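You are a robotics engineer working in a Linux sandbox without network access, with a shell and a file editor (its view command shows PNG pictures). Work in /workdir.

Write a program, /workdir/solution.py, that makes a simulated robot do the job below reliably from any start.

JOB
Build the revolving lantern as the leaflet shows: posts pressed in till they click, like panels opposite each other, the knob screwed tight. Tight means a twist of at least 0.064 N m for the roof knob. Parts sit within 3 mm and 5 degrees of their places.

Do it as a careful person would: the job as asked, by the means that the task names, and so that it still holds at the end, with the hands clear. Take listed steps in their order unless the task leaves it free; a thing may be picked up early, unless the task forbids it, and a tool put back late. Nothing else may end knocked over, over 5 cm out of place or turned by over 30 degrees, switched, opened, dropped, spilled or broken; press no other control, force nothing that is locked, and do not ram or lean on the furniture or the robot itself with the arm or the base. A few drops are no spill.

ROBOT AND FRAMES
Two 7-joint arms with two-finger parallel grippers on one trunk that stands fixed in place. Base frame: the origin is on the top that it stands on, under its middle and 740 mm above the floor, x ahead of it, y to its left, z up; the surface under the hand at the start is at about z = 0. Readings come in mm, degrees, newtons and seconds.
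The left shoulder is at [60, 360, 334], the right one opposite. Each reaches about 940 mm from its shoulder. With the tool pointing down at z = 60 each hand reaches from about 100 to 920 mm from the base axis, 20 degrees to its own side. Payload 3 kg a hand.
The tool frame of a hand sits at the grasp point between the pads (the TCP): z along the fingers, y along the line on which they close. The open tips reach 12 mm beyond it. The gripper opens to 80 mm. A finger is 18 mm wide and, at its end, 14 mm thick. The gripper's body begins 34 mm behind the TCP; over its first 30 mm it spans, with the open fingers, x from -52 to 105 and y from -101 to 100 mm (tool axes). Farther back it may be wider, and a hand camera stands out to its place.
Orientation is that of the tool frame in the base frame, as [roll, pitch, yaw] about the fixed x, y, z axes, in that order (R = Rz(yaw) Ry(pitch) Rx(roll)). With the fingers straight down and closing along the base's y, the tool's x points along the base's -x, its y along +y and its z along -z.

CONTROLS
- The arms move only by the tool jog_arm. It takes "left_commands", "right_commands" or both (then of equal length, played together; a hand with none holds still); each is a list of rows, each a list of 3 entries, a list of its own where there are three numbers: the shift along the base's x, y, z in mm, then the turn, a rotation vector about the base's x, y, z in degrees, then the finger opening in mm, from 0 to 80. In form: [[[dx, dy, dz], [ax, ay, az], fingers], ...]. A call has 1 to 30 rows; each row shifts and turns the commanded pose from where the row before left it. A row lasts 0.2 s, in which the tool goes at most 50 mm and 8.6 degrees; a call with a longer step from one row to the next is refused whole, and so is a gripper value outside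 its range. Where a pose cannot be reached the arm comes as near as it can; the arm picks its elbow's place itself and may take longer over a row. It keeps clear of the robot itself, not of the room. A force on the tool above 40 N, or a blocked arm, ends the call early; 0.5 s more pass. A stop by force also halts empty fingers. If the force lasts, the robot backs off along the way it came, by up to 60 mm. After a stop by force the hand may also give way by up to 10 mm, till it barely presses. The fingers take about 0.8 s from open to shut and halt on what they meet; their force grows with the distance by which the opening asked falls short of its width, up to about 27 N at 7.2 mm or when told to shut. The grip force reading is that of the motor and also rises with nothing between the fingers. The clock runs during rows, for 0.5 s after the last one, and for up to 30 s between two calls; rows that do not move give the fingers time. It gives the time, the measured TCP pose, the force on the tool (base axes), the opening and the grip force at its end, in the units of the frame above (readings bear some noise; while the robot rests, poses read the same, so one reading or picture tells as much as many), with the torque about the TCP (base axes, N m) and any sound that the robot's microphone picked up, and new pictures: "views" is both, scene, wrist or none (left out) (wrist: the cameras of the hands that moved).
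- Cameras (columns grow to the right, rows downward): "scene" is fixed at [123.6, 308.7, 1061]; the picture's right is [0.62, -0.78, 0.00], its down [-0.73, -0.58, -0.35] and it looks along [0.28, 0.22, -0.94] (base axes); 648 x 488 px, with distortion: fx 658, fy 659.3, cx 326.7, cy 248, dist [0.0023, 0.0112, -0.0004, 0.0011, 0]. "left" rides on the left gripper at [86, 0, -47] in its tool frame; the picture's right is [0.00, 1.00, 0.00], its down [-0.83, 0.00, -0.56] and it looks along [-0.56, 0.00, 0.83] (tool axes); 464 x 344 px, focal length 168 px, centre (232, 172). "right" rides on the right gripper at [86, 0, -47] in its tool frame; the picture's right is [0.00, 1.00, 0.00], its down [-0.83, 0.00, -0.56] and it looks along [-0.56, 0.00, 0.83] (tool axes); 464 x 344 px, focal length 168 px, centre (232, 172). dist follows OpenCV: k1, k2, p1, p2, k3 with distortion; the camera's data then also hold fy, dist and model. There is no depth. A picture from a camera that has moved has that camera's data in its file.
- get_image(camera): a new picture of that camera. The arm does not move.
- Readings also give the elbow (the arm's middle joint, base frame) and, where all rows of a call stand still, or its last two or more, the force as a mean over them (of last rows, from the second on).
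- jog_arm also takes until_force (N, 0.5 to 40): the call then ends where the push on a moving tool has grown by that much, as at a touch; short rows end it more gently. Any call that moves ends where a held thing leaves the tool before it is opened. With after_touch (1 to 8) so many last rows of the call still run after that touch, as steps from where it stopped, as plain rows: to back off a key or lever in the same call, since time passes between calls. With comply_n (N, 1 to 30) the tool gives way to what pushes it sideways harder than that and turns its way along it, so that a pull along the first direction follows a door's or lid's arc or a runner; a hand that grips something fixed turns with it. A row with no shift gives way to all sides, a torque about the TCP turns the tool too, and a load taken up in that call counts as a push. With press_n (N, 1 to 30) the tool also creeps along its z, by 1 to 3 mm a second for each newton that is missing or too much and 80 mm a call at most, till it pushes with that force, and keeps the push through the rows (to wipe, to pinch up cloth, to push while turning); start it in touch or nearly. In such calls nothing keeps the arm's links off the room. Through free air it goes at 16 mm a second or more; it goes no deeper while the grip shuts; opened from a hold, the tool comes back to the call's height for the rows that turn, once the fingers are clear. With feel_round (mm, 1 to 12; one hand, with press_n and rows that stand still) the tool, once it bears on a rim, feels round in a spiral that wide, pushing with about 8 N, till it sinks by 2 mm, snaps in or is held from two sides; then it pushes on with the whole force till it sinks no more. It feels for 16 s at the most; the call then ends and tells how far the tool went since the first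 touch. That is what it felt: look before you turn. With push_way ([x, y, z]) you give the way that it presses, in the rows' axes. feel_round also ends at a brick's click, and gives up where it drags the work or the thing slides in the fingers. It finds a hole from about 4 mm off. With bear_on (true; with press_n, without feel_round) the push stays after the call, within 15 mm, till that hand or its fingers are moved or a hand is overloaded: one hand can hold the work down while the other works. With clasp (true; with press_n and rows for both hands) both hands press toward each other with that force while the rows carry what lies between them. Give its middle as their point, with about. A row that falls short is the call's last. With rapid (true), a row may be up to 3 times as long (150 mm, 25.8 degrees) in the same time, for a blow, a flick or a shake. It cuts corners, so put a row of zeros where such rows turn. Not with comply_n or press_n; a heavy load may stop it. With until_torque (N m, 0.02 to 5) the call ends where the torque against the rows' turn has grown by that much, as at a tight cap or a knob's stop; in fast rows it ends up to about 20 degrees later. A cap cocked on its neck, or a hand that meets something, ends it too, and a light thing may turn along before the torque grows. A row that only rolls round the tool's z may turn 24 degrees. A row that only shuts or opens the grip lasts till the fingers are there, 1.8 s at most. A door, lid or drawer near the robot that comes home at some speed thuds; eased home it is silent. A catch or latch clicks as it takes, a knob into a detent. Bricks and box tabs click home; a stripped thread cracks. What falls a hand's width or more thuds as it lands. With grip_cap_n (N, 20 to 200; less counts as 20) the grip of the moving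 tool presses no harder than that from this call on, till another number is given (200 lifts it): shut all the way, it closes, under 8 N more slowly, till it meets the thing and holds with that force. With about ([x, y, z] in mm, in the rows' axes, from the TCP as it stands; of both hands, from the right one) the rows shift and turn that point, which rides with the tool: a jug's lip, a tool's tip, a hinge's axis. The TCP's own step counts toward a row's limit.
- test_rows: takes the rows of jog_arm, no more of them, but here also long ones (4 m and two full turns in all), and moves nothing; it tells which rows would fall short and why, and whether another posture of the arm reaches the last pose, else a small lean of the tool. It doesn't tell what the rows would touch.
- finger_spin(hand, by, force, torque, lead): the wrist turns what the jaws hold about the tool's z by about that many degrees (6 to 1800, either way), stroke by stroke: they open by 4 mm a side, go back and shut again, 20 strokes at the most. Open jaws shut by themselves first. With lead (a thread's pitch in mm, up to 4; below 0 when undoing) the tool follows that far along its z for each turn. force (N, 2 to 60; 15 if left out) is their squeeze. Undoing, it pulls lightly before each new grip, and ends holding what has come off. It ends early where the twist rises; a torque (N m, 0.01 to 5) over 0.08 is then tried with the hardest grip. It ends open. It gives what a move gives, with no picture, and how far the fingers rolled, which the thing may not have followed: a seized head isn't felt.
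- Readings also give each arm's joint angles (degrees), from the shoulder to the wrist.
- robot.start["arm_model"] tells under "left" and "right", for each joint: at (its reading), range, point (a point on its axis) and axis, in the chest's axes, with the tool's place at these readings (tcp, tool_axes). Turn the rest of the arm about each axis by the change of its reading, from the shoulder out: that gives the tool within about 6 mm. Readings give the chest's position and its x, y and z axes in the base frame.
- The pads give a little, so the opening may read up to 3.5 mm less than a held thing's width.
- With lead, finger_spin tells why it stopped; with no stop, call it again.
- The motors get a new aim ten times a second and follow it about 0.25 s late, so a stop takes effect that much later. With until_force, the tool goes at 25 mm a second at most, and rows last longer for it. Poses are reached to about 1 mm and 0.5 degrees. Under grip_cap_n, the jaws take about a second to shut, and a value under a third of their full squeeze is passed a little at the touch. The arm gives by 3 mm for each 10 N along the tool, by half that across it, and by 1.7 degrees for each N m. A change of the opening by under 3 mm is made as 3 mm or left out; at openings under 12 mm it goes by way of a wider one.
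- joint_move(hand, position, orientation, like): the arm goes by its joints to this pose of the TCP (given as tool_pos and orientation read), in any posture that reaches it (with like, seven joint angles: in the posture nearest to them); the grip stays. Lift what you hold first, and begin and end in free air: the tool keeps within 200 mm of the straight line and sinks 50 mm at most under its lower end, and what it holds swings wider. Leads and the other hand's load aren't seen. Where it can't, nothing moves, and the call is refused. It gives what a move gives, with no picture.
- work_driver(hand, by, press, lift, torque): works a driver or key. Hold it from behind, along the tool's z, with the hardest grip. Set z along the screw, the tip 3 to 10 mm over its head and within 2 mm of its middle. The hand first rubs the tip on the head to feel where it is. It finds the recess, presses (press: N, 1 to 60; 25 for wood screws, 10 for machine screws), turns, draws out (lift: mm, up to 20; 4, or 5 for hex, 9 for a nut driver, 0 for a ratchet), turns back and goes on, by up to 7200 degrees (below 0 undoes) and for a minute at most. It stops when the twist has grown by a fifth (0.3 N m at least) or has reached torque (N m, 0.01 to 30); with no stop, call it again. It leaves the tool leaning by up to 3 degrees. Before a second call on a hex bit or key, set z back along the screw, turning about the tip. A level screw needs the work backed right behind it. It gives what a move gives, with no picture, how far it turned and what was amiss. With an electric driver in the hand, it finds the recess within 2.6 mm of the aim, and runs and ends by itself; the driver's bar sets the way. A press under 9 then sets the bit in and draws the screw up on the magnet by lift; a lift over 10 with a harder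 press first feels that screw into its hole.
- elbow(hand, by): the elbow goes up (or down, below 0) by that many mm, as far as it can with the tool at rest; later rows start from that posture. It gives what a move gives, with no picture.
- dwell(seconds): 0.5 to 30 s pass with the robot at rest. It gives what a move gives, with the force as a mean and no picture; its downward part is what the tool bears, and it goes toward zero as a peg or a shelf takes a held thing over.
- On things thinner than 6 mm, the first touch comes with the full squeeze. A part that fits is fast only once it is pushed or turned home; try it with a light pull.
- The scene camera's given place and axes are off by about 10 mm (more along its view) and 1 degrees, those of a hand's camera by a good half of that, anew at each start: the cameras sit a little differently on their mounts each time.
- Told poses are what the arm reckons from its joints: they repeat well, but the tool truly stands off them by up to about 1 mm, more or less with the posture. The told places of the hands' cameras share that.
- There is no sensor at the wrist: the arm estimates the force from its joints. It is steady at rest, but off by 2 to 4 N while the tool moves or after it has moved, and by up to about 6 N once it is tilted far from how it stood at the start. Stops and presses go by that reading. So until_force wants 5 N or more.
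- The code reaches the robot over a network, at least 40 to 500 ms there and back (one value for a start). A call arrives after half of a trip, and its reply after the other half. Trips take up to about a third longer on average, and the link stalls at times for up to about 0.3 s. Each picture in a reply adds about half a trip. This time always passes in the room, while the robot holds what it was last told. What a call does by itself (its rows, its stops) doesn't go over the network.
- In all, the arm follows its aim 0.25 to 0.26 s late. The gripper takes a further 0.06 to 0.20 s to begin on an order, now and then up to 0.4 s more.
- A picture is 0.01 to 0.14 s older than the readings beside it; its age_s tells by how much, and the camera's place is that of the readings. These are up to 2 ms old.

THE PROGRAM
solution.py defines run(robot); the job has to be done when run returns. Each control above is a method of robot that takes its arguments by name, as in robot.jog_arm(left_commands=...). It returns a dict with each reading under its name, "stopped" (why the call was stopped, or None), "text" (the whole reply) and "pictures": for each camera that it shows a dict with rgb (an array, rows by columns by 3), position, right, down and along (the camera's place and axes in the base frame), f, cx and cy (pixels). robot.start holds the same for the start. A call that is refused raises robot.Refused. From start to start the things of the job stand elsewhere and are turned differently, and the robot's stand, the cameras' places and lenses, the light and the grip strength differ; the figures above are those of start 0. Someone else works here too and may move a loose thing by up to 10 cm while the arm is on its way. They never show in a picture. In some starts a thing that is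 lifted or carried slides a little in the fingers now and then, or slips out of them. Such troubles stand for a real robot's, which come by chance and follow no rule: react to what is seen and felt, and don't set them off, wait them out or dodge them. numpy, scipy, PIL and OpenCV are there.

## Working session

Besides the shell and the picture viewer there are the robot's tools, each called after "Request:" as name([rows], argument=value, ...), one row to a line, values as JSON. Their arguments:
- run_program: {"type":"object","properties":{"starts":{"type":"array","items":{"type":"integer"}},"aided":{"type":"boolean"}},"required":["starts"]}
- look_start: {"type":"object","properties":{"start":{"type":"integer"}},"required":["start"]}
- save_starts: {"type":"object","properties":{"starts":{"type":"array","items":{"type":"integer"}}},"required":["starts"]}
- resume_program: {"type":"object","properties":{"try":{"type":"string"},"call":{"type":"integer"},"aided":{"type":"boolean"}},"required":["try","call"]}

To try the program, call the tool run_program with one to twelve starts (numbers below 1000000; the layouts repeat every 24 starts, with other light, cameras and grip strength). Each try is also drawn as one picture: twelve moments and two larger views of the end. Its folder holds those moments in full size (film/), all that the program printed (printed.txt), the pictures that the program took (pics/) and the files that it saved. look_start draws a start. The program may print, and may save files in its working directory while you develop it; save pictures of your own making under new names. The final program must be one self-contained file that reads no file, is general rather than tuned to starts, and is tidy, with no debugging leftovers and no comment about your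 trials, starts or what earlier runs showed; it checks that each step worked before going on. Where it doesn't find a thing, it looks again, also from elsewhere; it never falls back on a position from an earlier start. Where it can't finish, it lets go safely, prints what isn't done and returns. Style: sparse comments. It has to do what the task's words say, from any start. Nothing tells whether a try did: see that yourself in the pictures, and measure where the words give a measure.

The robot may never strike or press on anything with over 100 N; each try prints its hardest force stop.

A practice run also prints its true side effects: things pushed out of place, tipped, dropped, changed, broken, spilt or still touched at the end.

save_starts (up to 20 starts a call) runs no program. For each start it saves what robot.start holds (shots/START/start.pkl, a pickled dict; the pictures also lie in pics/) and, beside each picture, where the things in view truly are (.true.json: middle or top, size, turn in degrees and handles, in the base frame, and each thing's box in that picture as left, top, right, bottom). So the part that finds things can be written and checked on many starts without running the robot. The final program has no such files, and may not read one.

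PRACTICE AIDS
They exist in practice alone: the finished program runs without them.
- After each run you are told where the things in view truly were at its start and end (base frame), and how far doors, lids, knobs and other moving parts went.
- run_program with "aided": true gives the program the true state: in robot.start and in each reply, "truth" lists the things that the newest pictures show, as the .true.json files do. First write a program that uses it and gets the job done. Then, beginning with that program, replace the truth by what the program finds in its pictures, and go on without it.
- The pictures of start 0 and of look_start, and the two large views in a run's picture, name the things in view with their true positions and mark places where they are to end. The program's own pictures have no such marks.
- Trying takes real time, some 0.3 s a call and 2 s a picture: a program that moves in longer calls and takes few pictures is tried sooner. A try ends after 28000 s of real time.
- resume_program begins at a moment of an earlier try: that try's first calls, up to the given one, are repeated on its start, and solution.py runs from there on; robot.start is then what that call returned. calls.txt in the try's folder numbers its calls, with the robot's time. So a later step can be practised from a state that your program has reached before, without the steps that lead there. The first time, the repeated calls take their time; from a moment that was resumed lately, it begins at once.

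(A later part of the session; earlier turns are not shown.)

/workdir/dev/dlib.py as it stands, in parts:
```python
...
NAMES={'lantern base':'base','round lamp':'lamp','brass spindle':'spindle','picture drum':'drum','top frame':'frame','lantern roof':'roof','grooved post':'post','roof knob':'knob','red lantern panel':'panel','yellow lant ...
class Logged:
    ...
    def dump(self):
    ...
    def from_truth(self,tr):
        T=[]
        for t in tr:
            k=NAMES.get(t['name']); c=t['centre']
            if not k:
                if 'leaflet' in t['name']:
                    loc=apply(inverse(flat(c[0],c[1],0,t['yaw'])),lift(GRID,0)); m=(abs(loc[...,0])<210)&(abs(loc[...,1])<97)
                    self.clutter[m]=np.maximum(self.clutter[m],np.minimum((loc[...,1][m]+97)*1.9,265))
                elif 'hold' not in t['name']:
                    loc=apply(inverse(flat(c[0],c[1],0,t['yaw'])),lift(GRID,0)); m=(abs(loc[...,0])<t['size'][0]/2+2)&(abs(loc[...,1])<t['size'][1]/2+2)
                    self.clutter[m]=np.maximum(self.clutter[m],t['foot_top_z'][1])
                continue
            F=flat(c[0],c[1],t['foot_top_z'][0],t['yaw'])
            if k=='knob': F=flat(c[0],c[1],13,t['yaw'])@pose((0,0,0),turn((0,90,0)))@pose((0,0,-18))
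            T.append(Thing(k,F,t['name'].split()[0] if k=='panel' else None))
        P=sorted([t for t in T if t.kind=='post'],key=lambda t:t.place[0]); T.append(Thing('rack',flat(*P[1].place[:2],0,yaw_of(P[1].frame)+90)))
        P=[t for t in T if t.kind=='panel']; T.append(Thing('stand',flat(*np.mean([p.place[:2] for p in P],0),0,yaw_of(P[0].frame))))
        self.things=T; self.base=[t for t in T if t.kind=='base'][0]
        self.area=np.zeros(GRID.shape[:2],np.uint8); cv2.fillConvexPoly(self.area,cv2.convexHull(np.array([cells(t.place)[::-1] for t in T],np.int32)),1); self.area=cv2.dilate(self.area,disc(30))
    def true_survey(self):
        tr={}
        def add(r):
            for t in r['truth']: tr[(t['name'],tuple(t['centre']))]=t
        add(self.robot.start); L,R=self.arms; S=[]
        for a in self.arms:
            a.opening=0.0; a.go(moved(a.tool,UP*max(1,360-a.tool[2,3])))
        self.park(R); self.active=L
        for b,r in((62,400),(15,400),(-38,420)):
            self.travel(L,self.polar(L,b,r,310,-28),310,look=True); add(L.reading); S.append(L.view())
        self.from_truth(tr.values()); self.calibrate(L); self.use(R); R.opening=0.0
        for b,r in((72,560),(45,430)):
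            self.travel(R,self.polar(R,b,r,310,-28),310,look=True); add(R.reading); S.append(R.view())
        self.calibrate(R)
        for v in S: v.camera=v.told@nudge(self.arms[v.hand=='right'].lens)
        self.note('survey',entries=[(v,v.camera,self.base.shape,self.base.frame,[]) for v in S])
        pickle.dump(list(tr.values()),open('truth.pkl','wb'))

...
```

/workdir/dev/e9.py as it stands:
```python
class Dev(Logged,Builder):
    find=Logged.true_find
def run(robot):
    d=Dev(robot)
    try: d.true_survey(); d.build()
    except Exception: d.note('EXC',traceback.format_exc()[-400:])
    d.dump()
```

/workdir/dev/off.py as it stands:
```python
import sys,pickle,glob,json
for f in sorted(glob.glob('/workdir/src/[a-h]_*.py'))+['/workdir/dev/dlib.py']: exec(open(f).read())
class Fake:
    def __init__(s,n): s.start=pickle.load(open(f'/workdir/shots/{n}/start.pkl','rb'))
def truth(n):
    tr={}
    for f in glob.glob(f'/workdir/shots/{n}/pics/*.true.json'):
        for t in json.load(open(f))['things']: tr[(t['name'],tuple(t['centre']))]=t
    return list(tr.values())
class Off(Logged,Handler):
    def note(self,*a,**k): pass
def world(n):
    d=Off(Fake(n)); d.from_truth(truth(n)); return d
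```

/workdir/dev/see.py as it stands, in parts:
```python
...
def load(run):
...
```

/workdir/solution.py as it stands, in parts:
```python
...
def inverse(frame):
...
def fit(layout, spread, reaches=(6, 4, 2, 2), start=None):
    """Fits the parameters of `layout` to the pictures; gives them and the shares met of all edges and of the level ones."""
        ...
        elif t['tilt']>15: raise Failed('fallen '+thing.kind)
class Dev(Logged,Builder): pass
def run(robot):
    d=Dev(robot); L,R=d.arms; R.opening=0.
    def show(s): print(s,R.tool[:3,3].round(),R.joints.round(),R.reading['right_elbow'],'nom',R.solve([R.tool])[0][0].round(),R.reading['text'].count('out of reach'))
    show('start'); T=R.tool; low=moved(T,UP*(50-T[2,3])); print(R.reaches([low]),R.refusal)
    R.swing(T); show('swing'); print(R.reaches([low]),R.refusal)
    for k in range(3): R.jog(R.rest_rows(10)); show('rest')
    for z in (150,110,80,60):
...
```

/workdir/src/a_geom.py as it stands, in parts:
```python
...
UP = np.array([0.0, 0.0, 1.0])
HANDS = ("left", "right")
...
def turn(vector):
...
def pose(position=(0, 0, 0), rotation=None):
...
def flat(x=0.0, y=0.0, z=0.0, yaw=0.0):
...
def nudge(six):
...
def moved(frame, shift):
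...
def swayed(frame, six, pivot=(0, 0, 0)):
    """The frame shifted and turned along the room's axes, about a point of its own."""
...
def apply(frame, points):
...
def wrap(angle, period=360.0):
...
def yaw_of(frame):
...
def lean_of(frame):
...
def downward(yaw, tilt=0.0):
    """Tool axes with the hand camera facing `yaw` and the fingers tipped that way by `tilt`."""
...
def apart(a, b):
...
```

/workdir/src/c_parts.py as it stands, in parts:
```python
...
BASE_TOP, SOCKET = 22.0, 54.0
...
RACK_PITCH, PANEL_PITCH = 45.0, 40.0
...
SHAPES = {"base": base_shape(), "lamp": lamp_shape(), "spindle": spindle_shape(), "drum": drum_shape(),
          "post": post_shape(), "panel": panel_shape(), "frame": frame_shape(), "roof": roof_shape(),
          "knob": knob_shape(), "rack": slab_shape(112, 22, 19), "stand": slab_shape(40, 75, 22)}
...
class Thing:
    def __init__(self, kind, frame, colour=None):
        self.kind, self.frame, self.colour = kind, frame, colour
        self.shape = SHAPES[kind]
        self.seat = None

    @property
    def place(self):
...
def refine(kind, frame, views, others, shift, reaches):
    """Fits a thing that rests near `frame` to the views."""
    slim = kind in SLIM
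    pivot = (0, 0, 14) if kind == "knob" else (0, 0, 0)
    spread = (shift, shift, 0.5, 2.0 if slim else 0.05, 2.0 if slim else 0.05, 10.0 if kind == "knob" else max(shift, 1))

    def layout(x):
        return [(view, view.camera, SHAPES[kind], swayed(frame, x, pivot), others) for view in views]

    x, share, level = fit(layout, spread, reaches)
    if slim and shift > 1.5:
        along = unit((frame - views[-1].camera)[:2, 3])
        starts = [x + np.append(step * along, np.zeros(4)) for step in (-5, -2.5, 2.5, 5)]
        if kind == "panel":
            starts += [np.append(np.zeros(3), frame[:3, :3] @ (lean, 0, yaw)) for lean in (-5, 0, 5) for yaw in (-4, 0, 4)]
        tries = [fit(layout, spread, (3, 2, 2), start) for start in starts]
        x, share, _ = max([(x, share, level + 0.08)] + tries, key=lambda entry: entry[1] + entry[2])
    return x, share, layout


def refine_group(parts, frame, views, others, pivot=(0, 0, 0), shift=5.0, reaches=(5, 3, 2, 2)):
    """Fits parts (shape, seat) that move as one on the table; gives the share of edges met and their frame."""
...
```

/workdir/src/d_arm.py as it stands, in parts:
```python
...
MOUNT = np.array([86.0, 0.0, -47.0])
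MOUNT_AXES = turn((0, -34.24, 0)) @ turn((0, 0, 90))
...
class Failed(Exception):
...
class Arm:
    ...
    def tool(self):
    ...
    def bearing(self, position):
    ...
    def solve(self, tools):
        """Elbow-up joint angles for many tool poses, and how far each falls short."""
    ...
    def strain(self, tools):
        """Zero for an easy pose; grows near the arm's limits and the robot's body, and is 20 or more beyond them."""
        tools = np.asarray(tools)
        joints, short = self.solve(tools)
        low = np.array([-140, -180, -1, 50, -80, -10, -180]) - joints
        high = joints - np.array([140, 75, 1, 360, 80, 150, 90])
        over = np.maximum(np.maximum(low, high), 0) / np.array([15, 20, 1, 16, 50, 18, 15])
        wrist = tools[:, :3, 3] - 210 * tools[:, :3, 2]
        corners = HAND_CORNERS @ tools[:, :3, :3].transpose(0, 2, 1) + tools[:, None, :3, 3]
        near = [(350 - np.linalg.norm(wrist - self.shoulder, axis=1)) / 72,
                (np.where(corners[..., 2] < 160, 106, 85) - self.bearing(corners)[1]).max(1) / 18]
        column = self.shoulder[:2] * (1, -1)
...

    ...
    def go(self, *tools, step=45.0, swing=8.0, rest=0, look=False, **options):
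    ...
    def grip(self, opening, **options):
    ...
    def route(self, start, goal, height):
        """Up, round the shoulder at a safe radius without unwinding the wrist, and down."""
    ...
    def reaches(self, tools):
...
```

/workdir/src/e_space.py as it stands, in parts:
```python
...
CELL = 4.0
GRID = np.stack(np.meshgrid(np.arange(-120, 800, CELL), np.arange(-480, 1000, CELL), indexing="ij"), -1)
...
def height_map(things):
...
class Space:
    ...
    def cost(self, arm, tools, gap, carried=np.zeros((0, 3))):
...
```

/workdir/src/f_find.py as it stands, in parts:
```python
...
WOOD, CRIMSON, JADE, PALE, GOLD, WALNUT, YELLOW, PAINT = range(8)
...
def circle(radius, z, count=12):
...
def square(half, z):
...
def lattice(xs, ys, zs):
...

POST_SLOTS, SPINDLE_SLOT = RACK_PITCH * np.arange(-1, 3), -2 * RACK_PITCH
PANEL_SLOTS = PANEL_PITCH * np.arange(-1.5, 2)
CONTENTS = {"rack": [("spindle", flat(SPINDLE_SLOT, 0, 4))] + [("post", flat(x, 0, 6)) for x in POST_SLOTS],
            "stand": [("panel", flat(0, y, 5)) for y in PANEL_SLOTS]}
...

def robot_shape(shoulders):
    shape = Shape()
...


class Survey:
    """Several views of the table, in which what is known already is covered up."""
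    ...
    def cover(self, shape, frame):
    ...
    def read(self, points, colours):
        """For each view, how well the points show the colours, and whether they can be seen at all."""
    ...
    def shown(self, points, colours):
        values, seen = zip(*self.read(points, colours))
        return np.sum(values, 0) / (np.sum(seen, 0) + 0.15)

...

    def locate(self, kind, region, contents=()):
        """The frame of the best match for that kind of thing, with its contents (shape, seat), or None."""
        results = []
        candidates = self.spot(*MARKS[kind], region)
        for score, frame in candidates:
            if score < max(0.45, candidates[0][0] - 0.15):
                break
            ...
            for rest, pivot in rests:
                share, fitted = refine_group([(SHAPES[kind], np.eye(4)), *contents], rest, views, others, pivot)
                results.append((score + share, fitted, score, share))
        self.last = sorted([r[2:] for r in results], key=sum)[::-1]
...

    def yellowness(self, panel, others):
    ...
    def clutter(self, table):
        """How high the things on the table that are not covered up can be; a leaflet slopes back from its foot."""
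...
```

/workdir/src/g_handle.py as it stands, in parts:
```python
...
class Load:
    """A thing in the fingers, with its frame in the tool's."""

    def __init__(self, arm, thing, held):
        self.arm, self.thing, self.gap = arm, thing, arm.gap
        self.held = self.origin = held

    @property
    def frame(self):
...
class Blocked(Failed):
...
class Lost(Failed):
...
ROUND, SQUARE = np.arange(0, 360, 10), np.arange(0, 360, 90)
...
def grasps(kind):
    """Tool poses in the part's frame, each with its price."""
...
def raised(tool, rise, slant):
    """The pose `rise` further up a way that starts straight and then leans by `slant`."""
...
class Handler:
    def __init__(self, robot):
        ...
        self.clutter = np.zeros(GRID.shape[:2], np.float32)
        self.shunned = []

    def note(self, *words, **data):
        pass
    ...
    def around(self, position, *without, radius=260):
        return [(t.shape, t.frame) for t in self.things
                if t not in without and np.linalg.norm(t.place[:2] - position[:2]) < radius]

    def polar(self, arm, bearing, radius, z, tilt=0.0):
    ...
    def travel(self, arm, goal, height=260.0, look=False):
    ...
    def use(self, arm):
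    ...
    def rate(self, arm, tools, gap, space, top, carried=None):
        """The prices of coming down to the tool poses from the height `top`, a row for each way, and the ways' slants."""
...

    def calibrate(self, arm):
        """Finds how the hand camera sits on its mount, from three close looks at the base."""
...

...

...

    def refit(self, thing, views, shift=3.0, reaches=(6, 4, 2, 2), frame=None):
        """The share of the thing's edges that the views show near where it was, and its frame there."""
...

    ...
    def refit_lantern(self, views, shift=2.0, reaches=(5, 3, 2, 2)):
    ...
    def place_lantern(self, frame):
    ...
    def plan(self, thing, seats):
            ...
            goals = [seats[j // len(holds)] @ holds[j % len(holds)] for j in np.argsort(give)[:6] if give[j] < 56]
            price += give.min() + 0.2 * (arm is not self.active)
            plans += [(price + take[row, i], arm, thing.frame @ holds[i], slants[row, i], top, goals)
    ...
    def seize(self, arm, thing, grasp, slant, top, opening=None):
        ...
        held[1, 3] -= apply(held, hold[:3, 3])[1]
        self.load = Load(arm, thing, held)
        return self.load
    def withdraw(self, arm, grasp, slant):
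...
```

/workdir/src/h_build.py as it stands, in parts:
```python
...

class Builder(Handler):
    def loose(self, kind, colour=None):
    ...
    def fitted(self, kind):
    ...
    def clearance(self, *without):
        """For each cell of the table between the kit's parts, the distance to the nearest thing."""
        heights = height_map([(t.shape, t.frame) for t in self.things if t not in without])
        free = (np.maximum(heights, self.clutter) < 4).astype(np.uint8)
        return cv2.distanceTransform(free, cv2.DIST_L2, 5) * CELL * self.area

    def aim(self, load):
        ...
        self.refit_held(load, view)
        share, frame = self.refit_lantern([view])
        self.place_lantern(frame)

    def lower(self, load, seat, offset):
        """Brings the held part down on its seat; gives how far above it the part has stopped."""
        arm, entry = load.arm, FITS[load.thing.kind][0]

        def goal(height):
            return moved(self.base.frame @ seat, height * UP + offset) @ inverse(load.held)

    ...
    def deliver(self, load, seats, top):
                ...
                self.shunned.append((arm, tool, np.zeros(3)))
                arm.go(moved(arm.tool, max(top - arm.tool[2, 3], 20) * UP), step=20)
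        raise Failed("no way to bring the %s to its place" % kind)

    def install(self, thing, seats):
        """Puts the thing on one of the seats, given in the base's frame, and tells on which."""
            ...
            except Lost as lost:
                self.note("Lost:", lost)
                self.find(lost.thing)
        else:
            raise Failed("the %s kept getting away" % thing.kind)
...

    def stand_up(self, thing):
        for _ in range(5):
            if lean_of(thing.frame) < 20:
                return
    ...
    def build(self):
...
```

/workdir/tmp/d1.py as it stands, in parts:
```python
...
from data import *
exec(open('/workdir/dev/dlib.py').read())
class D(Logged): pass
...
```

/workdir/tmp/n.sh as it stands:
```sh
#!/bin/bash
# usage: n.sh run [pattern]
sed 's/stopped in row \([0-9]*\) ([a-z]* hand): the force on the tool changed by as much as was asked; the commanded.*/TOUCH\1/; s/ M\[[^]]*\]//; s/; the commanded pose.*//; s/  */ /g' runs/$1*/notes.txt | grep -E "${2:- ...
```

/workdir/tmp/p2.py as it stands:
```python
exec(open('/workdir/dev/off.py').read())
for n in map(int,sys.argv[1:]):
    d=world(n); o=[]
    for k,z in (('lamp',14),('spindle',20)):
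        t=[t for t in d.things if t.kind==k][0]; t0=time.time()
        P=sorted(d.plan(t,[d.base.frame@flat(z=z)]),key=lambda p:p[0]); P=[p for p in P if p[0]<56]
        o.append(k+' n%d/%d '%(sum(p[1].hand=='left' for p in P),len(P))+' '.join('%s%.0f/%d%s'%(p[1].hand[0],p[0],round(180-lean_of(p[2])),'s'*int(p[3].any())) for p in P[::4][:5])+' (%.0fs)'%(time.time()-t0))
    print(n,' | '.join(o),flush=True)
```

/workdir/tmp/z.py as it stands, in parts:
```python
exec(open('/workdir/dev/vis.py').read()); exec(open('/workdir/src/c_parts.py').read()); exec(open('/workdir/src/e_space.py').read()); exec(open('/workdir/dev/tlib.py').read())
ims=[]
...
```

```bash
cd /workdir && tmp/n.sh 018_start22 . 230 | tail -32; cat runs/019_start22/printed.txt | head -30; cat tmp/q2.py
```

```text
#0 lens left [-3.01 0.79 -6.53 0.08 -0.17 0.13 -0.08 0.09 0.33] 0.97
#1 lens right [ 0.47 -0.14 -12.5 -0.02 -0.44 -0.22 -0.21 -0.45 0.44] 0.98
#2 survey
== right 3.80 tilt 12 yaw 61 [0. 0.] 
#3 refit lamp [-0.67 -1.2 0.43 -0. 0. -0. ] 0.95
#4 refit lamp [ 0.19 0.48 0.76 -0.01 0. -0. ] 0.90
down [-0.25 0.44 -0.16] r t103 [294.8 300.7 24. ] F[ 0. -1.3 2.9] gap 51.9/0 
shut r t104 [294.8 300.7 24. ] F[ 0. -1.3 2.9] gap 35.0/37 
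== right 1.97 tilt 12 yaw 55 [0. 0.] 
#5 held lamp 0.70 1.38 1.48
 err lamp [-0.2 0.3 2.3] tilt 0 1.9
#6 lantern [-0.09 0.41 -0. 0.01 0.01 0.02] 0.92
short r t117 [ 199. -162. 84.] F[ 0.9 -0.9 1.7] gap 35.0/37 right hand out of reach, approached as far as the arm can: row 1 (row 1: the arm would meet the robot's body; short by 26.0 mm and 1.0 degrees)
 no right 3.79 tilt 10 yaw -5 [0. 0.] short: row 5 (row 5: the arm would meet the robot's body; short by 159.0 mm and 0.0 degrees; another posture of the arm reaches the last pose)
 no right 3.38 tilt 10 yaw 5 [0. 0.] short: row 5 (row 5: the arm would meet the robot's body; short by 147.0 mm and 0.0 degrees; another posture of the arm reaches the last pose)
 no right 3.05 tilt 10 yaw 15 [0. 0.] short: row 5 (row 5: the arm would meet the robot's body; short by 134.0 mm and 0.0 degrees; another posture of the arm reaches the last pose)
 no right 2.80 tilt 10 yaw 25 [0. 0.] short: row 5 (row 5: the arm would meet the robot's body; short by 122.0 mm and 0.0 degrees; another posture of the arm reaches the last pose)
 no right 4.87 tilt 10 yaw 75 [0. 0.] short: row 5 (row 5: the arm would meet the robot's body; short by 99.0 mm and 0.0 degrees; another posture of the arm reaches the last pose)
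 no right 2.62 tilt 10 yaw 35 [0. 0.] short: row 5 (row 5: the arm would meet the robot's body; short by 110.0 mm and 0.0 degrees; another posture of the arm reaches the last pose)
 no right 3.07 tilt 10 yaw 65 [0. 0.] short: row 5 (row 5: the arm would meet the robot's body; short by 94.0 mm and 0.0 degrees; another posture of the arm reaches the last pose)
 no right 2.52 tilt 10 yaw 45 [0. 0.] short: row 5 (row 5: the arm would meet the robot's body; short by 102.0 mm and 0.0 degrees; another posture of the arm reaches the last pose)
 no right 2.48 tilt 10 yaw 55 [0. 0.] short: row 5 (row 5: the arm would meet the robot's body; short by 95.0 mm and 0.0 degrees; another posture of the arm reaches the last pose)
EXC ll(self.loose("lamp")[0], [flat(z=14)])
 ~~~~~~~~~~~~^^^^^^^^^^^^^^^^^^^^^^^^^^^^^^^^^^^^^
 File "solution.py", line 1253, in install
 index, seat = self.deliver(load, seats, top)
 ~~~~~~~~~~~~^^^^^^^^^^^^^^^^^^
 File "solution.py", line 1243, in deliver
 raise Failed("no way to bring the %s to its place" % kind)
<run_path>.Failed: no way to bring the lamp to its place
start [ 199. -163.  193.] [  97.  -52.  -52.  172.  -40.   67. -149.] [148.7, -568.9, 569.1] nom [  55.  -38.    0.  174.   -0.   55. -180.] 0
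False right hand would fall short: row 1 (row 1: the arm would meet the robot's body; short by 46.0 mm and 0.0 degrees; another posture of the arm reaches the last pose)
swing [ 199. -163.  193.] [  73.  -40.  -23.  174.  -17.   57. -167.] [49.0, -508.2, 625.0] nom [  55.  -38.    0.  174.   -0.   55. -180.] 0
False right hand would fall short: row 1 (row 1: the arm would meet the robot's body; short by 45.0 mm and 0.0 degrees; another posture of the arm reaches the last pose)
rest [ 199. -163.  193.] [  73.  -40.  -23.  174.  -17.   57. -167.] [50.0, -509.0, 625.1] nom [  55.  -38.    0.  174.   -0.   55. -180.] 0
rest [ 199. -163.  193.] [  73.  -40.  -23.  174.  -17.   57. -167.] [50.0, -509.0, 625.1] nom [  55.  -38.    0.  174.   -0.   55. -180.] 0
rest [ 199. -163.  193.] [  73.  -40.  -23.  174.  -17.   57. -167.] [50.0, -509.0, 625.1] nom [  55.  -38.    0.  174.   -0.   55. -180.] 0
down [ 199. -163.  150.] [  96.  -41.  -55.  174.  -42.   54. -150.] [146.8, -523.0, 603.1] nom [  55.  -29.    0.  176.   -0.   44. -180.] 0
down [ 199. -162.  110.] [ 105.  -31.  -67.  174.  -48.   43. -148.] [169.1, -473.1, 620.9] nom [  55.  -18.    0.  177.    1.   32. -180.] 0
down [ 199. -162.   80.] [ 114.  -18.  -74.  174.  -43.   31. -152.] [164.0, -401.1, 641.1] nom [  55.   -8.    0.  176.    0.   24. -180.] 0
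down [ 199. -163.   76.] [ 115.  -17.  -75.  174.  -42.   29. -152.] [161.9, -389.9, 642.9] nom [  55.   -7.    0.  176.   -1.   22. -179.] 1
up [ 199. -163.  193.] [  96.  -51.  -51.  172.  -39.   67. -150.] [146.1, -566.1, 571.9] nom [  55.  -38.    0.  174.    0.   55. -180.] 0
elbow+ [ 199. -163.  193.] [  72.  -39.  -21.  174.  -15.   57. -168.] [43.9, -504.0, 627.1] nom [  55.  -38.    0.  174.    0.   55. -180.] 0
elbow- [ 200. -163.  193.] [  89.  -46.  -42.  172.  -32.   62. -156.] [110.9, -546.0, 598.0] nom [  55.  -37.    0.  174.    0.   55. -180.] 0
[[-164.  164.]
 [ -99.   99.]
 [-164.  164.]
 [   6.  174.]
 [-164.  164.]
 [ -33.  179.]
 [-209.  119.]]
exec(open('/workdir/dev/off.py').read())
d=world(int(sys.argv[1])); k=sys.argv[2]; t=[t for t in d.things if t.kind==k][0]; sp=d.space(t); L=d.arms[int(sys.argv[3])]
print([(o.kind,o.place[:2].round()) for o in d.things if apart(o.frame,t.frame)<230])
for g,price in grasps(k):
    H=[t.frame@flat(yaw=y)@g for y in ROUND]; own=L.strain(H); c=sp.cost(L,H,GRIPS[k][2])
    ok=np.flatnonzero(own<20)
    if len(ok): print('%.1f tilt %.0f'%(price,180-lean_of(g)),' '.join('%d:%.0f/%.0f'%(ROUND[i],own[i],c[i]) for i in ok))
```

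```bash
cd /workdir && python3 - <<'E'
p='src/d_arm.py'; s=open(p).read()
s=s.replace('''        low = np.array([-140, -180, -1, 50, -80, -10, -180]) - joints
        high = joints - np.array([140, 75, 1, 360, 80, 150, 90])
        over = np.maximum(np.maximum(low, high), 0) / np.array([15, 20, 1, 16, 50, 18, 15])''','''        low = (np.array([-140, -180, -1, 50, -80, -10, -145]) - joints) / np.array([15, 20, 1, 16, 50, 18, 43])
        high = (joints - np.array([140, 75, 1, 159, 80, 150, 55])) / np.array([15, 20, 1, 12, 50, 18, 43])
        over = np.maximum(np.maximum(low, high), 0)''')
open(p,'w').write(s)

p='src/f_find.py'; s=open(p).read()
a=s.index('POST_SLOTS, SPINDLE_SLOT'); b=s.index('def robot_shape')
s=s[:a]+'''CONTENTS = {"rack": [("post", flat(x, 0, 6), None) for x in RACK_PITCH * np.arange(-1, 3)] + [("spindle", flat(-2 * RACK_PITCH, 0, 4), None)],
            "stand": [("panel", flat(0, y, 5), "red" if y < 0 else "yellow") for y in PANEL_PITCH * np.arange(-1.5, 2)]}
LYING = pose((0, 0, 13), turn((0, 92, 0))) @ flat(z=-12)

# Points of a resting thing with the colour they should show (or should not, where the weight is below 0).
MARKS = {
    "base": [(square(61, 22), CRIMSON, 1), (square(24, 22), CRIMSON, 1), (square(82, 11), CRIMSON, -1.2)],
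    "frame": [(square(61, 11), CRIMSON, 1), (square(47, 11), CRIMSON, 1), (square(24, 3), CRIMSON, -1.5), (square(78, 5), CRIMSON, -1)],
    "roof": [(square(58, 18), JADE, 1), (square(30, 30), JADE, 1), (square(78, 15), JADE, -1.2)],
    "drum": [(circle(15, 53), CRIMSON, 1), (circle(36, 52), CRIMSON, -1), (circle(27, 30), PALE, 0.3), (circle(44, 0), WOOD, 0.7)],
    "lamp": [(circle(12, 22), PALE, 1), (circle(29, 12), PALE, -1), (circle(32, 0), WOOD, 1)],
    "knob": [(circle(5, 13, 6), YELLOW, 1), (circle(30, 13), GOLD, -1), (circle(30, 0), WOOD, 0.5)],
    "rack": [(lattice([-104, -68, -22, 22, 68, 104], [-14, 14], [19]), WALNUT, 1), (lattice([-124, 124], [-12, 12], [0]), WOOD, 0.3)],
    "stand": [(lattice([-30, 30], [-70, -40, 0, 40, 70], [22]), WALNUT, 0.1), (lattice([-35, 0, 35], [-74, 74], [118]), PAINT, -0.7)],
    "post": [(lattice([0], [0], [35, 65, 95, 115]), GOLD, 0.38), (lattice([0], [-20, 20], [115]), GOLD, -0.13)],
    "spindle": [(lattice([0], [0], [28, 35, 86]), GOLD, 0.3), (lattice([0], [0], [121, 131]), GOLD, -0.2)],
    "panel": [(lattice([-42, 0, 42], [0], [101]), PAINT, 0.25), (lattice([-42, 42], [0], [10, 55]), PAINT, 0.15),
              (lattice([-60, 60], [0], [105]), PAINT, -0.18)],
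    "red": [(lattice([-42, 42], [0], [99]), CRIMSON, 0.2)],
    "yellow": [(lattice([-42, 42], [0], [99]), YELLOW, 0.2)]}
YAWS = {"base": 90, "frame": 90, "roof": 90, "rack": 360, "stand": 360}


'''+s[b:]
s=s.replace('''    def locate(self, kind, region, contents=()):
        """The frame of the best match for that kind of thing, with its contents (shape, seat), or None."""
        results = []
        candidates = self.spot(*MARKS[kind], region)''','''    def locate(self, kind, region, contents=(), least=0.0):
        """The frame of the best match for that kind of thing, with the things it holds, or None."""
        marks = [(apply(thing.slot, points), colour, weight) for thing in contents
                 for points, colour, weight in MARKS[thing.kind] + MARKS.get(thing.colour, [])] + MARKS[kind]
        parts = [(SHAPES[kind], np.eye(4))] + [(thing.shape, thing.slot) for thing in contents]
        results, candidates = [], self.spot(marks, range(0, YAWS.get(kind, 1), 6), region)''')
s=s.replace('''                share, fitted = refine_group([(SHAPES[kind], np.eye(4)), *contents], rest, views, others, pivot)
                results.append((score + share, fitted, score, share))''','''                share, fitted = refine_group(parts, rest, views, others, pivot)
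                results += [(score + share, fitted, score, share)] * (share >= least)''')
s=s.replace('(np.sum(seen, 0) + 0.15)','(np.sum(seen, 0) + 0.25)')
s=s.replace('if score < max(0.45, candidates','if score < max(0.42, candidates')
open(p,'w').write(s)

p='src/c_parts.py'; s=open(p).read()
s=s.replace('''    def __init__(self, kind, frame, colour=None):
        self.kind, self.frame, self.colour = kind, frame, colour
        self.shape = SHAPES[kind]
        self.seat = None
''','''    """A part with its frame in the room; `slot` is its frame in its holder's, `seat` that in the base's once it is fitted."""

    def __init__(self, kind, frame=None, colour=None, holder=None, slot=None):
        self.kind, self.frame, self.colour, self.holder, self.slot = kind, frame, colour, holder, slot
        self.shape = SHAPES[kind]
        self.seat = None
''')
s=s.replace('''    spread = (shift, shift, 0.5, 2.0 if slim else 0.05, 2.0 if slim else 0.05, 10.0 if kind == "knob" else max(shift, 1))''',
'''    lean = 2.0 if slim or kind == "knob" else 0.05
    spread = (shift, shift, 0.5, lean, lean, 10.0 if kind == "knob" else max(shift, 1))''')
open(p,'w').write(s)

p='src/g_handle.py'; s=open(p).read()
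a=s.index('    def calibrate(self, arm):'); b=s.index('    def refit(self, thing')
s=s[:a]+s[b:]
s=s.replace('''        self.shunned = []
''','''        self.shunned = []
        self.body = (robot_shape([arm.shoulder for arm in self.arms]), np.eye(4))
''',1)
s=s.replace('''        return [(t.shape, t.frame) for t in self.things
                if t not in without and np.linalg.norm(t.place[:2] - position[:2]) < radius]''','''        return [self.body] + [(t.shape, t.frame) for t in self.things
                              if t not in without and np.linalg.norm(t.place[:2] - position[:2]) < radius]''')
open(p,'w').write(s)

open('src/g_look.py','w').write('''

# ---------------------------------------------------------------- looking around

# Hand, bearing and distance from its shoulder of the looks over the table; those after the fifth are spares.
OVERLOOKS = (("right", 45, 430), ("right", 72, 560), ("left", -38, 420), ("left", 15, 400), ("left", 62, 400),
             ("left", 35, 520), ("left", -10, 540), ("left", -60, 540), ("left", -75, 380), ("right", 20, 430))


class Finder(Handler):
    def overlook(self, hand, bearing, radius):
        arm = self.arms[HANDS.index(hand)]
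        self.use(arm)
        arm.opening = 0.0
        self.travel(arm, self.polar(arm, bearing, radius, 310, -28), 310, look=True)
        return arm.view()

    def look_at(self, arm, target, sides, distances, tilt):
        """Views of the target from about those sides and distances, as far as the arm gets there."""
        space, views = self.space(*[self.load.thing] if self.load else []), []
        options = list(itertools.product((0, -20, 20, -40, 40), (0, -12, -24, 12, -36), distances))
        for side in sides:
            tools = []
            for offset, tip, distance in options:
                axes = downward(arm.bearing(target)[0] + arm.sense * (side + offset), tip)
                tools.append(pose(target - axes @ (distance * MOUNT_AXES[:, 2] + MOUNT), axes))
            price = self.rate(arm, tools, arm.opening, space, 300)[0][0]
            price += np.abs(np.subtract(options, (0, tilt, distances[0]))) @ (1 / 40, 1 / 30, 1 / 50)
            for k in np.argsort(price)[:25]:
                height = max(240, min(arm.tool[2, 3], 300))
                if price[k] < 20 and arm.reaches(arm.route(arm.tool, tools[k], height) + [moved(tools[k], 100 * UP)]):
                    self.travel(arm, tools[k], height, look=True)
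                    views.append(arm.view())
                    break
        return views

    def calibrate(self, arm):
        """Finds how the hand camera sits on its mount, from three close looks at the base, and gives those."""
        base = self.base
        self.use(arm)
        for _ in range(3):
            arm.opening = 80.0
            views = self.look_at(arm, apply(base.frame, (0, 0, BASE_TOP)), (-80, 30, 140), (165, 200, 240), -6)
            others = self.around(base.place, base)

            def layout(x):
                frame = swayed(base.frame, np.array([x[6], x[7], 0, 0, 0, x[8]]))
                return [(view, view.told @ nudge(x[:6]), base.shape, frame, others) for view in views]

            x, share, _ = fit(layout, (8, 8, 8, 1, 1, 1, 8, 8, 4), (20, 14, 10, 6, 4, 2, 2))
            self.note("lens", arm.hand, x, share, entries=layout(x))
            if share > 0.7 and len(views) > 1:
                arm.lens, base.frame = x[:6], layout(x)[0][3]
                return views
            self.find(base, 0)
        raise Failed("the %s camera could not be set by the base" % arm.hand)

    def take_stock(self, views):
        """Finds all parts and the room between them; false if one is missing."""
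        survey, things = Survey(views, [self.body]), []
        table = survey.table()
        for kind in ("base", "frame", "roof", "rack", "stand", "drum", "lamp", "knob"):
            thing = Thing(kind)
            contents = [Thing(part, None, colour, thing, slot) for part, slot, colour in CONTENTS.get(kind, [])]
            thing.frame = survey.locate(kind, table > 0, contents)
            self.note("stock", kind, np.round(survey.last[:2], 2).tolist())
            if thing.frame is None:
                return False
            for part in contents:
                part.frame = thing.frame @ part.slot
            if kind == "stand":
                contents.sort(key=lambda panel: survey.yellowness(panel.frame, [(t.shape, t.frame) for t in contents if t is not panel]))
                for panel, colour in zip(contents, ("red", "red", "yellow", "yellow")):
                    panel.colour = colour
            for part in [thing] + contents:
                survey.cover(part.shape, part.frame)
                things.append(part)
        self.things, self.base, self.table, self.clutter = things, things[0], table > 0, survey.clutter(table)
        return True

    def survey(self):
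        for arm in self.arms:
            arm.opening = 0.0
            arm.go(moved(arm.tool, max(360 - arm.tool[2, 3], 1) * UP))
        self.active, views = self.arms[0], []
        for spot in OVERLOOKS:
            views.append(self.overlook(*spot))
            if len(views) >= 5 and self.take_stock(views):
                break
        else:
            raise Failed("not all parts of the kit are to be seen")
        for arm in sorted(self.arms, key=lambda arm: arm is not self.active):
            self.calibrate(arm)
        for view in views:
            view.camera = view.told @ nudge(self.arms[HANDS.index(view.hand)].lens)
        base = self.base.frame
        self.note("survey", entries=[(v, v.camera, self.base.shape, self.base.frame, []) for v in views])
        self.take_stock(views)
        self.base.frame = base

    def search(self, thing, views, region, least):
        """Sets the thing's frame if the views show it in the region."""
        holder = thing.holder
        sought = holder or thing
        contents = [t for t in self.things if holder and t.holder is holder and t is not thing]
        unknown = [thing, sought, *contents] + [t for t in self.things if thing is self.base and t.seat is not None]
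        if self.load:
            unknown.append(self.load.thing)
        survey = Survey(views, self.around(thing.place, *unknown, radius=2000), self.load)
        frame = survey.locate(sought.kind, region, contents, 0.3 if holder else least)
        self.note("search", sought.kind, np.round(survey.last[:3], 2).tolist(), None if frame is None else frame[:3, 3])
        if holder:
            if frame is not None and (contents or apart(frame, holder.frame) < 20):
                half = flat(yaw=180 * (abs(wrap(yaw_of(frame) - yaw_of(holder.frame))) > 90))
                holder.frame = frame @ half if apart(frame, holder.frame) < 20 else frame
                for part in contents:
                    part.frame = holder.frame @ part.slot
            share, frame = self.refit(thing, views, frame=holder.frame @ thing.slot)
            frame = frame if share > least else None
        if frame is None:
            return False
        if thing is self.base:
            self.place_lantern(frame @ flat(yaw=90 * round(wrap(yaw_of(thing.frame) - yaw_of(frame)) / 90)))
        else:
            thing.frame = frame
        return True

    def search_near(self, thing, least):
        target, views = thing.place * (1, 1, 0) + 20 * UP, []
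        for arm in [self.load.arm] if self.load else sorted(self.arms, key=lambda arm: arm is not self.active):
            if len(views) < 2:
                self.use(arm)
                arm.opening = arm.opening if self.load else 80.0
                views += self.look_at(arm, target, (-70, 30, 130), (330, 370) if self.load else (235, 280, 330), -18)
        near = np.linalg.norm(GRID - target[:2], axis=2) < 220
        return bool(views) and self.search(thing, views, self.table & near, least)

    def find(self, thing, least=0.55):
        """Looks for a thing that has got away: round its last place, and then all over the table."""
        if self.search_near(thing, least):
            return
        if not self.load:
            views = [self.overlook(*spot) for spot in OVERLOOKS[:5]]
            if self.search(thing, views, self.table, 0.0) and self.search_near(thing, least):
                return
        raise Failed("the %s is not to be found" % thing.kind)
''')
p='src/h_build.py'; s=open(p).read()
s=s.replace('class Builder(Handler):','class Builder(Finder):')
s=s.replace('''        """For each cell of the table between the kit's parts, the distance to the nearest thing."""
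        heights = height_map([(t.shape, t.frame) for t in self.things if t not in without])
        free = (np.maximum(heights, self.clutter) < 4).astype(np.uint8)
        return cv2.distanceTransform(free, cv2.DIST_L2, 5) * CELL * self.area''','''        """For each cell of the table, the distance to the nearest thing or edge."""
        heights = height_map([(t.shape, t.frame) for t in self.things if t not in without])
        free = (np.maximum(heights, self.clutter) < 4) & self.table & (GRID[..., 0] > 70)
        for arm in self.arms:
            free &= arm.bearing(GRID)[1] > 100
        return cv2.distanceTransform(free.astype(np.uint8), cv2.DIST_L2, 5) * CELL''')
open(p,'w').write(s)
E
ls src; (python3 tmp/p2.py 3 8 10 20 13 > tmp/o1 2>&1 &) ; python3 tmp/p2.py 22 16 7 4 5 18; sleep 3; cat tmp/o1
```

```text
a_geom.py
b_vision.py
c_parts.py
d_arm.py
e_space.py
f_find.py
g_handle.py
g_look.py
h_build.py
22 lamp n68/70 l6/42 l8/34s l8/42s l10/42s l10/42s (2s) | spindle n4/5 l18/44 l22/44s (1s)
16 lamp n80/80 l9/42s l10/42s l10/42s l11/42s l12/42 (1s) | spindle n0/57 r5/0 r6/0 r7/0 r7/0s r8/0s (1s)
7 lamp n132/132 l1/12 l4/0 l4/18 l5/12 l7/25 (2s) | spindle n0/36 r7/0 r7/0 r8/0s r9/0s r10/0 (1s)
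4 lamp n12/20 r7/12 l10/42s r13/12s r15/12 l25/47s (1s) | spindle n12/116 r6/0 r7/0 r8/0s r9/0 r9/0s (2s)
5 lamp n68/68 l9/42s l9/42s l11/42s l14/42s l16/42s (1s) | spindle n5/121 r3/12 r4/0 r4/0 r5/0s r5/0s (2s)
18 lamp n108/156 r7/12 l8/42s r9/12s r9/12s l9/42 (2s) | spindle n15/263 r2/12 r4/12 r5/12s r5/12 r5/12 (2s)
3 lamp n38/38 l13/42s l17/47s l17/47 l17/47s l18/47s (1s) | spindle n0/38 r6/0 r7/12s r8/0 r8/0s r9/0s (1s)
8 lamp n0/0  (0s) | spindle n31/49 l10/24 l14/34 l14/34s l15/24s r15/34s (2s)
10 lamp n137/172 r3/0 r5/0 r6/0 l6/42s r7/0s (2s) | spindle n0/8 r13/12 r14/12s (1s)
20 lamp n2/21 r5/12 r9/0 r9/18 r11/18 r14/18 (2s) | spindle n4/16 r7/12 r10/12 r12/12s l20/44 (1s)
13 lamp n25/29 l11/42s r14/47 l16/47s l17/47s l19/47s (1s) | spindle n93/431 r3/24 r3/24 r4/34 r4/24s r4/12 (3s)
```

```bash
cd /workdir && python3 tmp/q2.py 8 lamp 0; tmp/n.sh 017_start8 . 200 | head -14; python3 - <<'E'
exec(open('/workdir/dev/off.py').read())
d=world(8); L=d.arms[0]; t=[t for t in d.things if t.kind=='lamp'][0]
for g,price in grasps('lamp'):
    H=np.array([d.base.frame@flat(z=14)@flat(yaw=y)@g for y in ROUND]); own=L.strain(H); c=d.space(t).cost(L,H,48); k=(own+c).argmin()
    print('%.1f tilt %.0f'%(price,180-lean_of(g)),own[k].round(1),c[k],L.solve(H[[k]])[0].round())
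E
```

```text
[('panel', array([246., 593.])), ('panel', array([326., 588.])), ('panel', array([286., 590.])), ('panel', array([366., 586.])), ('lamp', array([199., 473.])), ('spindle', array([304., 482.])), ('frame', array([245., 339.])), ('post', array([394., 475.])), ('post', array([349., 478.])), ('rack', array([394., 475.])), ('stand', array([306., 589.]))]
2.8 tilt 34 160:6/67 170:4/67 180:3/67 190:3/67 200:2/67 210:2/67 220:2/67 230:2/67 240:2/67 250:2/67 260:2/67 270:3/67 280:3/67 290:4/67 300:5/67 310:9/67
3.5 tilt 42 150:7/67 160:3/67 170:2/67 180:1/67 190:1/67 200:0/67 210:0/67 220:0/67 230:0/67 240:0/67 250:0/67 260:0/67 270:1/67 280:1/67 290:1/67 300:2/67 310:5/67
3.9 tilt 47 150:5/67 160:1/67 170:1/67 180:0/67 190:0/67 200:0/67 210:0/67 220:0/67 230:0/67 240:0/67 250:0/67 260:0/67 270:0/67 280:0/67 290:1/67 300:1/67 310:3/67
5.8 tilt 34 160:7/67 170:5/67 180:4/67 190:3/67 200:3/67 210:2/67 220:2/67 230:2/67 240:2/67 250:2/67 260:3/67 270:3/67 280:3/67 290:4/67 300:6/67 310:10/67
6.5 tilt 42 150:8/67 160:4/67 170:2/67 180:1/67 190:1/67 200:1/67 210:1/67 220:0/67 230:0/67 240:0/67 250:0/67 260:1/67 270:1/67 280:1/67 290:2/67 300:3/67 310:6/67
6.9 tilt 47 150:6/67 160:2/67 170:1/67 180:0/67 190:0/67 200:0/67 210:0/67 220:0/67 230:0/67 240:0/67 250:0/67 260:0/67 270:0/67 280:0/67 290:1/67 300:1/67 310:4/67
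#0 lens left [ 0.03 1.4 -1.54 -0.12 -0.22 -0.13 0.51 0.65 -0.08] 0.96
#1 lens right [-5.06 -3.46 1.99 0.19 -0.09 -0.03 0.65 -1.41 0.65] 0.95
#2 survey
== left 10.26 tilt 18 yaw -143 [ 0.81 -0.39] 
#3 refit lamp [-0.27 0.19 0.67 -0. 0. -0.01] 0.92
#4 refit lamp [ 0.01 -0.47 0.74 -0. 0. -0.01] 0.92
down [ 0.05 -0.05 0.02] l t111 [201.2 474.5 24.6] F[-0.6 0.3 -0.2] gap 51.6/0 
shut l t112 [201.2 474.5 24.6] F[-0.7 0.2 -0.4] gap 35.2/35 
#5 held lamp [ 1.05 0.21 -0.51 0.05 -0.35 0.02] 0.74
#6 lantern [-0.85 1.76 0.29 0. -0. -0.62] 0.98
SLID [ 1.33 0.2 -0.92] [-0.04 0.1 0.02]
#7 held lamp [ 1.33 0.2 -0.92 -0.04 -4.9 0.02] 0.88
#8 lantern [ 0.26 -0.42 -0.14 0.02 -0. 0.06] 0.97
#9 held lamp [ 0.06 -0.03 0.01 0.18 -0.19 0.01] 0.86
0.0 tilt 0 0.4 0.0 [[ 47.  14.   0. 164.  -0.   3.  53.]]
1.0 tilt 12 0.0 0.0 [[ 42.  14.   0. 158. -65.  13. -39.]]
1.0 tilt 12 0.0 0.0 [[  53.   14.    0.  158.   61.   14. -143.]]
1.5 tilt 18 0.0 0.0 [[ 45.  13.   0. 157. -70.  19. -31.]]
2.1 tilt 25 0.0 0.0 [[ 50.  14.   0. 156. -73.  26. -24.]]
2.8 tilt 34 0.0 0.0 [[ 56.  15.   0. 155. -74.  36. -18.]]
3.5 tilt 42 0.0 0.0 [[ 62.  17.   0. 153. -73.  44. -15.]]
3.9 tilt 47 0.0 7.35 [[ 65.  20.   0. 149. -61.  52. -14.]]
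3.0 tilt 0 0.4 0.0 [[ 47.  14.   0. 164.  -0.   3.  53.]]
4.0 tilt 12 0.0 0.0 [[ 42.  14.   0. 158. -65.  13. -39.]]
4.0 tilt 12 0.0 0.0 [[  53.   14.    0.  158.   61.   14. -143.]]
4.5 tilt 18 0.0 0.0 [[ 45.  14.   0. 157. -71.  19. -31.]]
5.1 tilt 25 0.0 0.0 [[ 49.  14.   0. 156. -74.  26. -24.]]
5.8 tilt 34 0.0 0.0 [[ 55.  15.   0. 155. -74.  35. -18.]]
6.5 tilt 42 0.0 0.0 [[ 61.  17.   0. 153. -74.  44. -15.]]
6.9 tilt 47 0.0 7.35 [[ 64.  20.   0. 149. -63.  51. -13.]]
```

```bash
cd /workdir && python3 - <<'E'
p='src/d_arm.py'; s=open(p).read()
s=s.replace('''        over = np.maximum(np.maximum(low, high), 0)
''','''        high[:, 3] = np.minimum(high[:, 3], 1.24)
        over = np.maximum(np.maximum(low, high), 0)
''')
open(p,'w').write(s)

p='src/g_handle.py'; s=open(p).read()
s=s.replace('''        self.held = self.origin = held
''','''        self.held = self.origin = held
        self.source, self.slant = thing.frame, slant
''').replace('def __init__(self, arm, thing, held):','def __init__(self, arm, thing, held, slant):').replace('Load(arm, thing, held)','Load(arm, thing, held, slant)')
s=s.replace("self.shunned = []\n","self.shunned, self.hindered = [], []\n",1)
s=s.replace("price += give.min() + 0.2 * (arm is not self.active)","price += give.min() + 0.2 * (arm is not self.active) + 15 * self.hindered.count((arm, thing))")
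s+='''
    def put_back(self, load):
        """Sets the held thing down where it was taken from."""
        arm, goal = load.arm, load.source @ inverse(load.held)
        arm.go(moved(arm.tool, max(250 - arm.tool[2, 3], 1) * UP), step=15)
        self.travel(arm, raised(goal, 130, load.slant), max(goal[2, 3] + 170, 250))
        arm.go(raised(goal, 108, load.slant), raised(goal, 18, load.slant), moved(goal, -UP), step=8, until_force=7)
        self.load, load.thing.frame = None, load.frame
        arm.grip(load.gap + 14)
        self.withdraw(arm, goal, load.slant)
'''
open(p,'w').write(s)

p='src/h_build.py'; s=open(p).read()
s=s.replace('''                arm.go(moved(arm.tool, max(top - arm.tool[2, 3], 20) * UP), step=20)
        raise Failed("no way to bring the %s to its place" % kind)''','''                arm.go(moved(arm.tool, max(top - arm.tool[2, 3], 20) * UP), step=20)
        self.hindered.append((arm, load.thing))
        self.put_back(load)
        raise Lost(load.thing, "could not be brought to its place")''')
s=s.replace('''        share, frame = self.refit_lantern([view])
        self.place_lantern(frame)

    def lower''','''        share, frame = self.refit_lantern([view])
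        if share < 0.45:
            start = load.arm.tool
            load.arm.go(moved(start, max(260 - start[2, 3], 1) * UP), step=15)
            self.find(self.base)
            raise Blocked("the lantern has moved")
        self.place_lantern(frame)

    def lower''')
open(p,'w').write(s)

p='dev/dlib.py'; s=open(p).read()
a=s.index("        self.area=np.zeros"); b=s.index("    def true_survey")
s=s[:a]+"        self.table=(GRID[...,1]<max(t.place[1] for t in T)+70)&(GRID[...,0]<700)\n"
s+='''    def compare(self):
        for t in self.robot.start.get('truth',[]):
            k=NAMES.get(t['name']); C=[u for u in self.things if u.kind==k and (u.colour or '') in t['name']]
            if C:
                d=min(np.hypot(*(apply(u.frame,(0,0,18))-t['centre'])[:2]) for u in C)
                if d>4: self.note('    OFF',t['name'],'%.0f'%d)
        pickle.dump(self.robot.start.get('truth',[]),open('truth.pkl','wb'))
'''
open(p,'w').write(s)
open('dev/e9.py','w').write('''class Dev(Logged,Builder): pass
def run(robot):
    d=Dev(robot)
    try: d.survey(); d.compare(); d.build()
    except Exception: d.note('EXC',traceback.format_exc()[-600:])
    d.dump()
''')
E
grep -h "lantern" runs/01[78]*/notes.txt | grep "^#" | awk '{print $NF}' | sort -n | head -12 | tr '\n' ' '; python3 tmp/p2.py 8 22 3; cat src/[a-h]_*.py dev/dlib.py dev/e9.py > solution.py; cat tmp/p3.py
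```

```text
0.37 0.39 0.41 0.42 0.43 0.44 0.44 0.44 0.44 0.46 0.47 0.47 8 lamp n14/14 l14/18s l16/25 l18/18s l20/25s (1s) | spindle n119/137 l10/24 l12/12 l13/0 l14/12s r14/34 (2s)
22 lamp n79/99 l6/42 l8/34s l8/42s l10/42s l10/12s (2s) | spindle n12/19 r13/12 l18/44 r19/12s l21/44s l22/34s (1s)
3 lamp n64/64 l11/42 l12/42s l14/42s l15/42s l16/42s (1s) | spindle n0/38 r6/0 r7/12s r8/0 r8/0s r9/0s (1s)
exec(open('/workdir/dev/off.py').read().replace('Logged,Handler','Logged,Builder'))
for n in map(int,sys.argv[1:]):
    d=world(n); d.things=[t for t in d.things if t.kind in('base','knob','rack','stand')]
    K=[t for t in d.things if t.kind=='knob']
    if not K: continue
    t0=time.time(); P=d.turnings(K[0]); print(n,K[0].place.round(),' '.join('%s%.0f/%d>%d%s'%(p[1].hand[0],p[0],round(180-lean_of(p[2])),round(180-lean_of(p[4])),'s'*int(p[3].any())) for p in P[:4]),P[0][4][:2,3],'%.0fs'%(time.time()-t0),flush=True)
```

```bash
cd /workdir && for r in 018_start3 018_start14 017_start3; do grep -hE "^#[0-9]+ (lantern|held)" runs/$r/notes.txt | awk '{if($2=="held"){k=$3} else { if(k!=last){printf "\n%s:",k; last=k}; printf " %s",$NF}}'; echo; done
```

```text
lamp: 0.96 0.95 0.95 0.99
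spindle: 0.96 0.96 0.96 0.96
drum: 0.92 0.92 0.92 0.97
post: 0.98 0.99 0.99 0.91 0.91 0.93 0.95 0.90 0.89 0.91 0.86 0.87 0.89 0.87 0.86 0.89
panel: 0.81 0.81 0.83 0.85 0.82 0.84 0.83 0.84 0.78 0.80 0.82 0.84 0.79 0.77 0.75 0.82
frame: 0.87 0.85 0.83 0.86
roof: 0.87 0.90 0.90 0.91

lamp: 0.98 0.97 0.97 0.95
spindle: 0.96 0.95 0.96 0.99 0.91
drum: 0.94 0.93 0.91 0.97
post: 0.96 0.94 0.96 0.89 1.00 0.91 0.85 0.92 0.90 0.86 0.91 0.86 0.87 0.88 0.88 0.88 0.85
panel: 0.85 0.85 0.84 0.85 0.84 0.84 0.82 0.82 0.84 0.82 0.82 0.82 0.86 0.83 0.83 0.82 0.82
frame: 0.84 0.84 0.76 0.89
roof: 0.84 0.93 0.93 0.91

lamp: 0.96 0.94 0.96 0.99
spindle: 0.97 0.99 0.99 0.99 0.99 1.00 0.99 0.99 0.99 0.99 0.99 0.98 0.96
drum: 0.96 0.98 0.95 0.95
post: 0.94 0.97 0.98 0.86 0.93 0.93 0.93 0.89 0.88 0.86 0.87 0.88 0.87 0.88 0.87 0.88
panel: 0.81 0.84 0.85 0.51 0.81 0.48 0.85 0.82 0.84 0.83 0.88 0.88 0.47 0.51 0.51 0.37 0.43 0.50
```

```bash
cd /workdir && python3 - <<'E'
p='src/h_build.py'; s=open(p).read()
s=s.replace('''        if share < 0.45:
            start''','''        if share < 0.65:
            share, frame = max((share, frame), self.refit_lantern([view], 8.0, (16, 10, 6, 3, 2)), key=lambda entry: entry[0])
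        if share < 0.55:
            start''')
s=s.replace('''    def stand_up(self, thing):
        for _ in range(5):''','''    def stand_up(self, thing):
        self.find(thing)
        for _ in range(5):''')
s=s.replace('''                self.note("Lost:", lost)
                self.find(lost.thing)''','''                self.note("Lost:", lost)
                if thing.kind != "knob":
                    self.find(thing)''')
open(p,'w').write(s)
E
cat src/[a-h]_*.py dev/dlib.py dev/e9.py > solution.py; python3 -c "import ast;ast.parse(open('solution.py').read())"; python3 -m pyflakes solution.py 2>/dev/null | head
```

```text
(no output)
```

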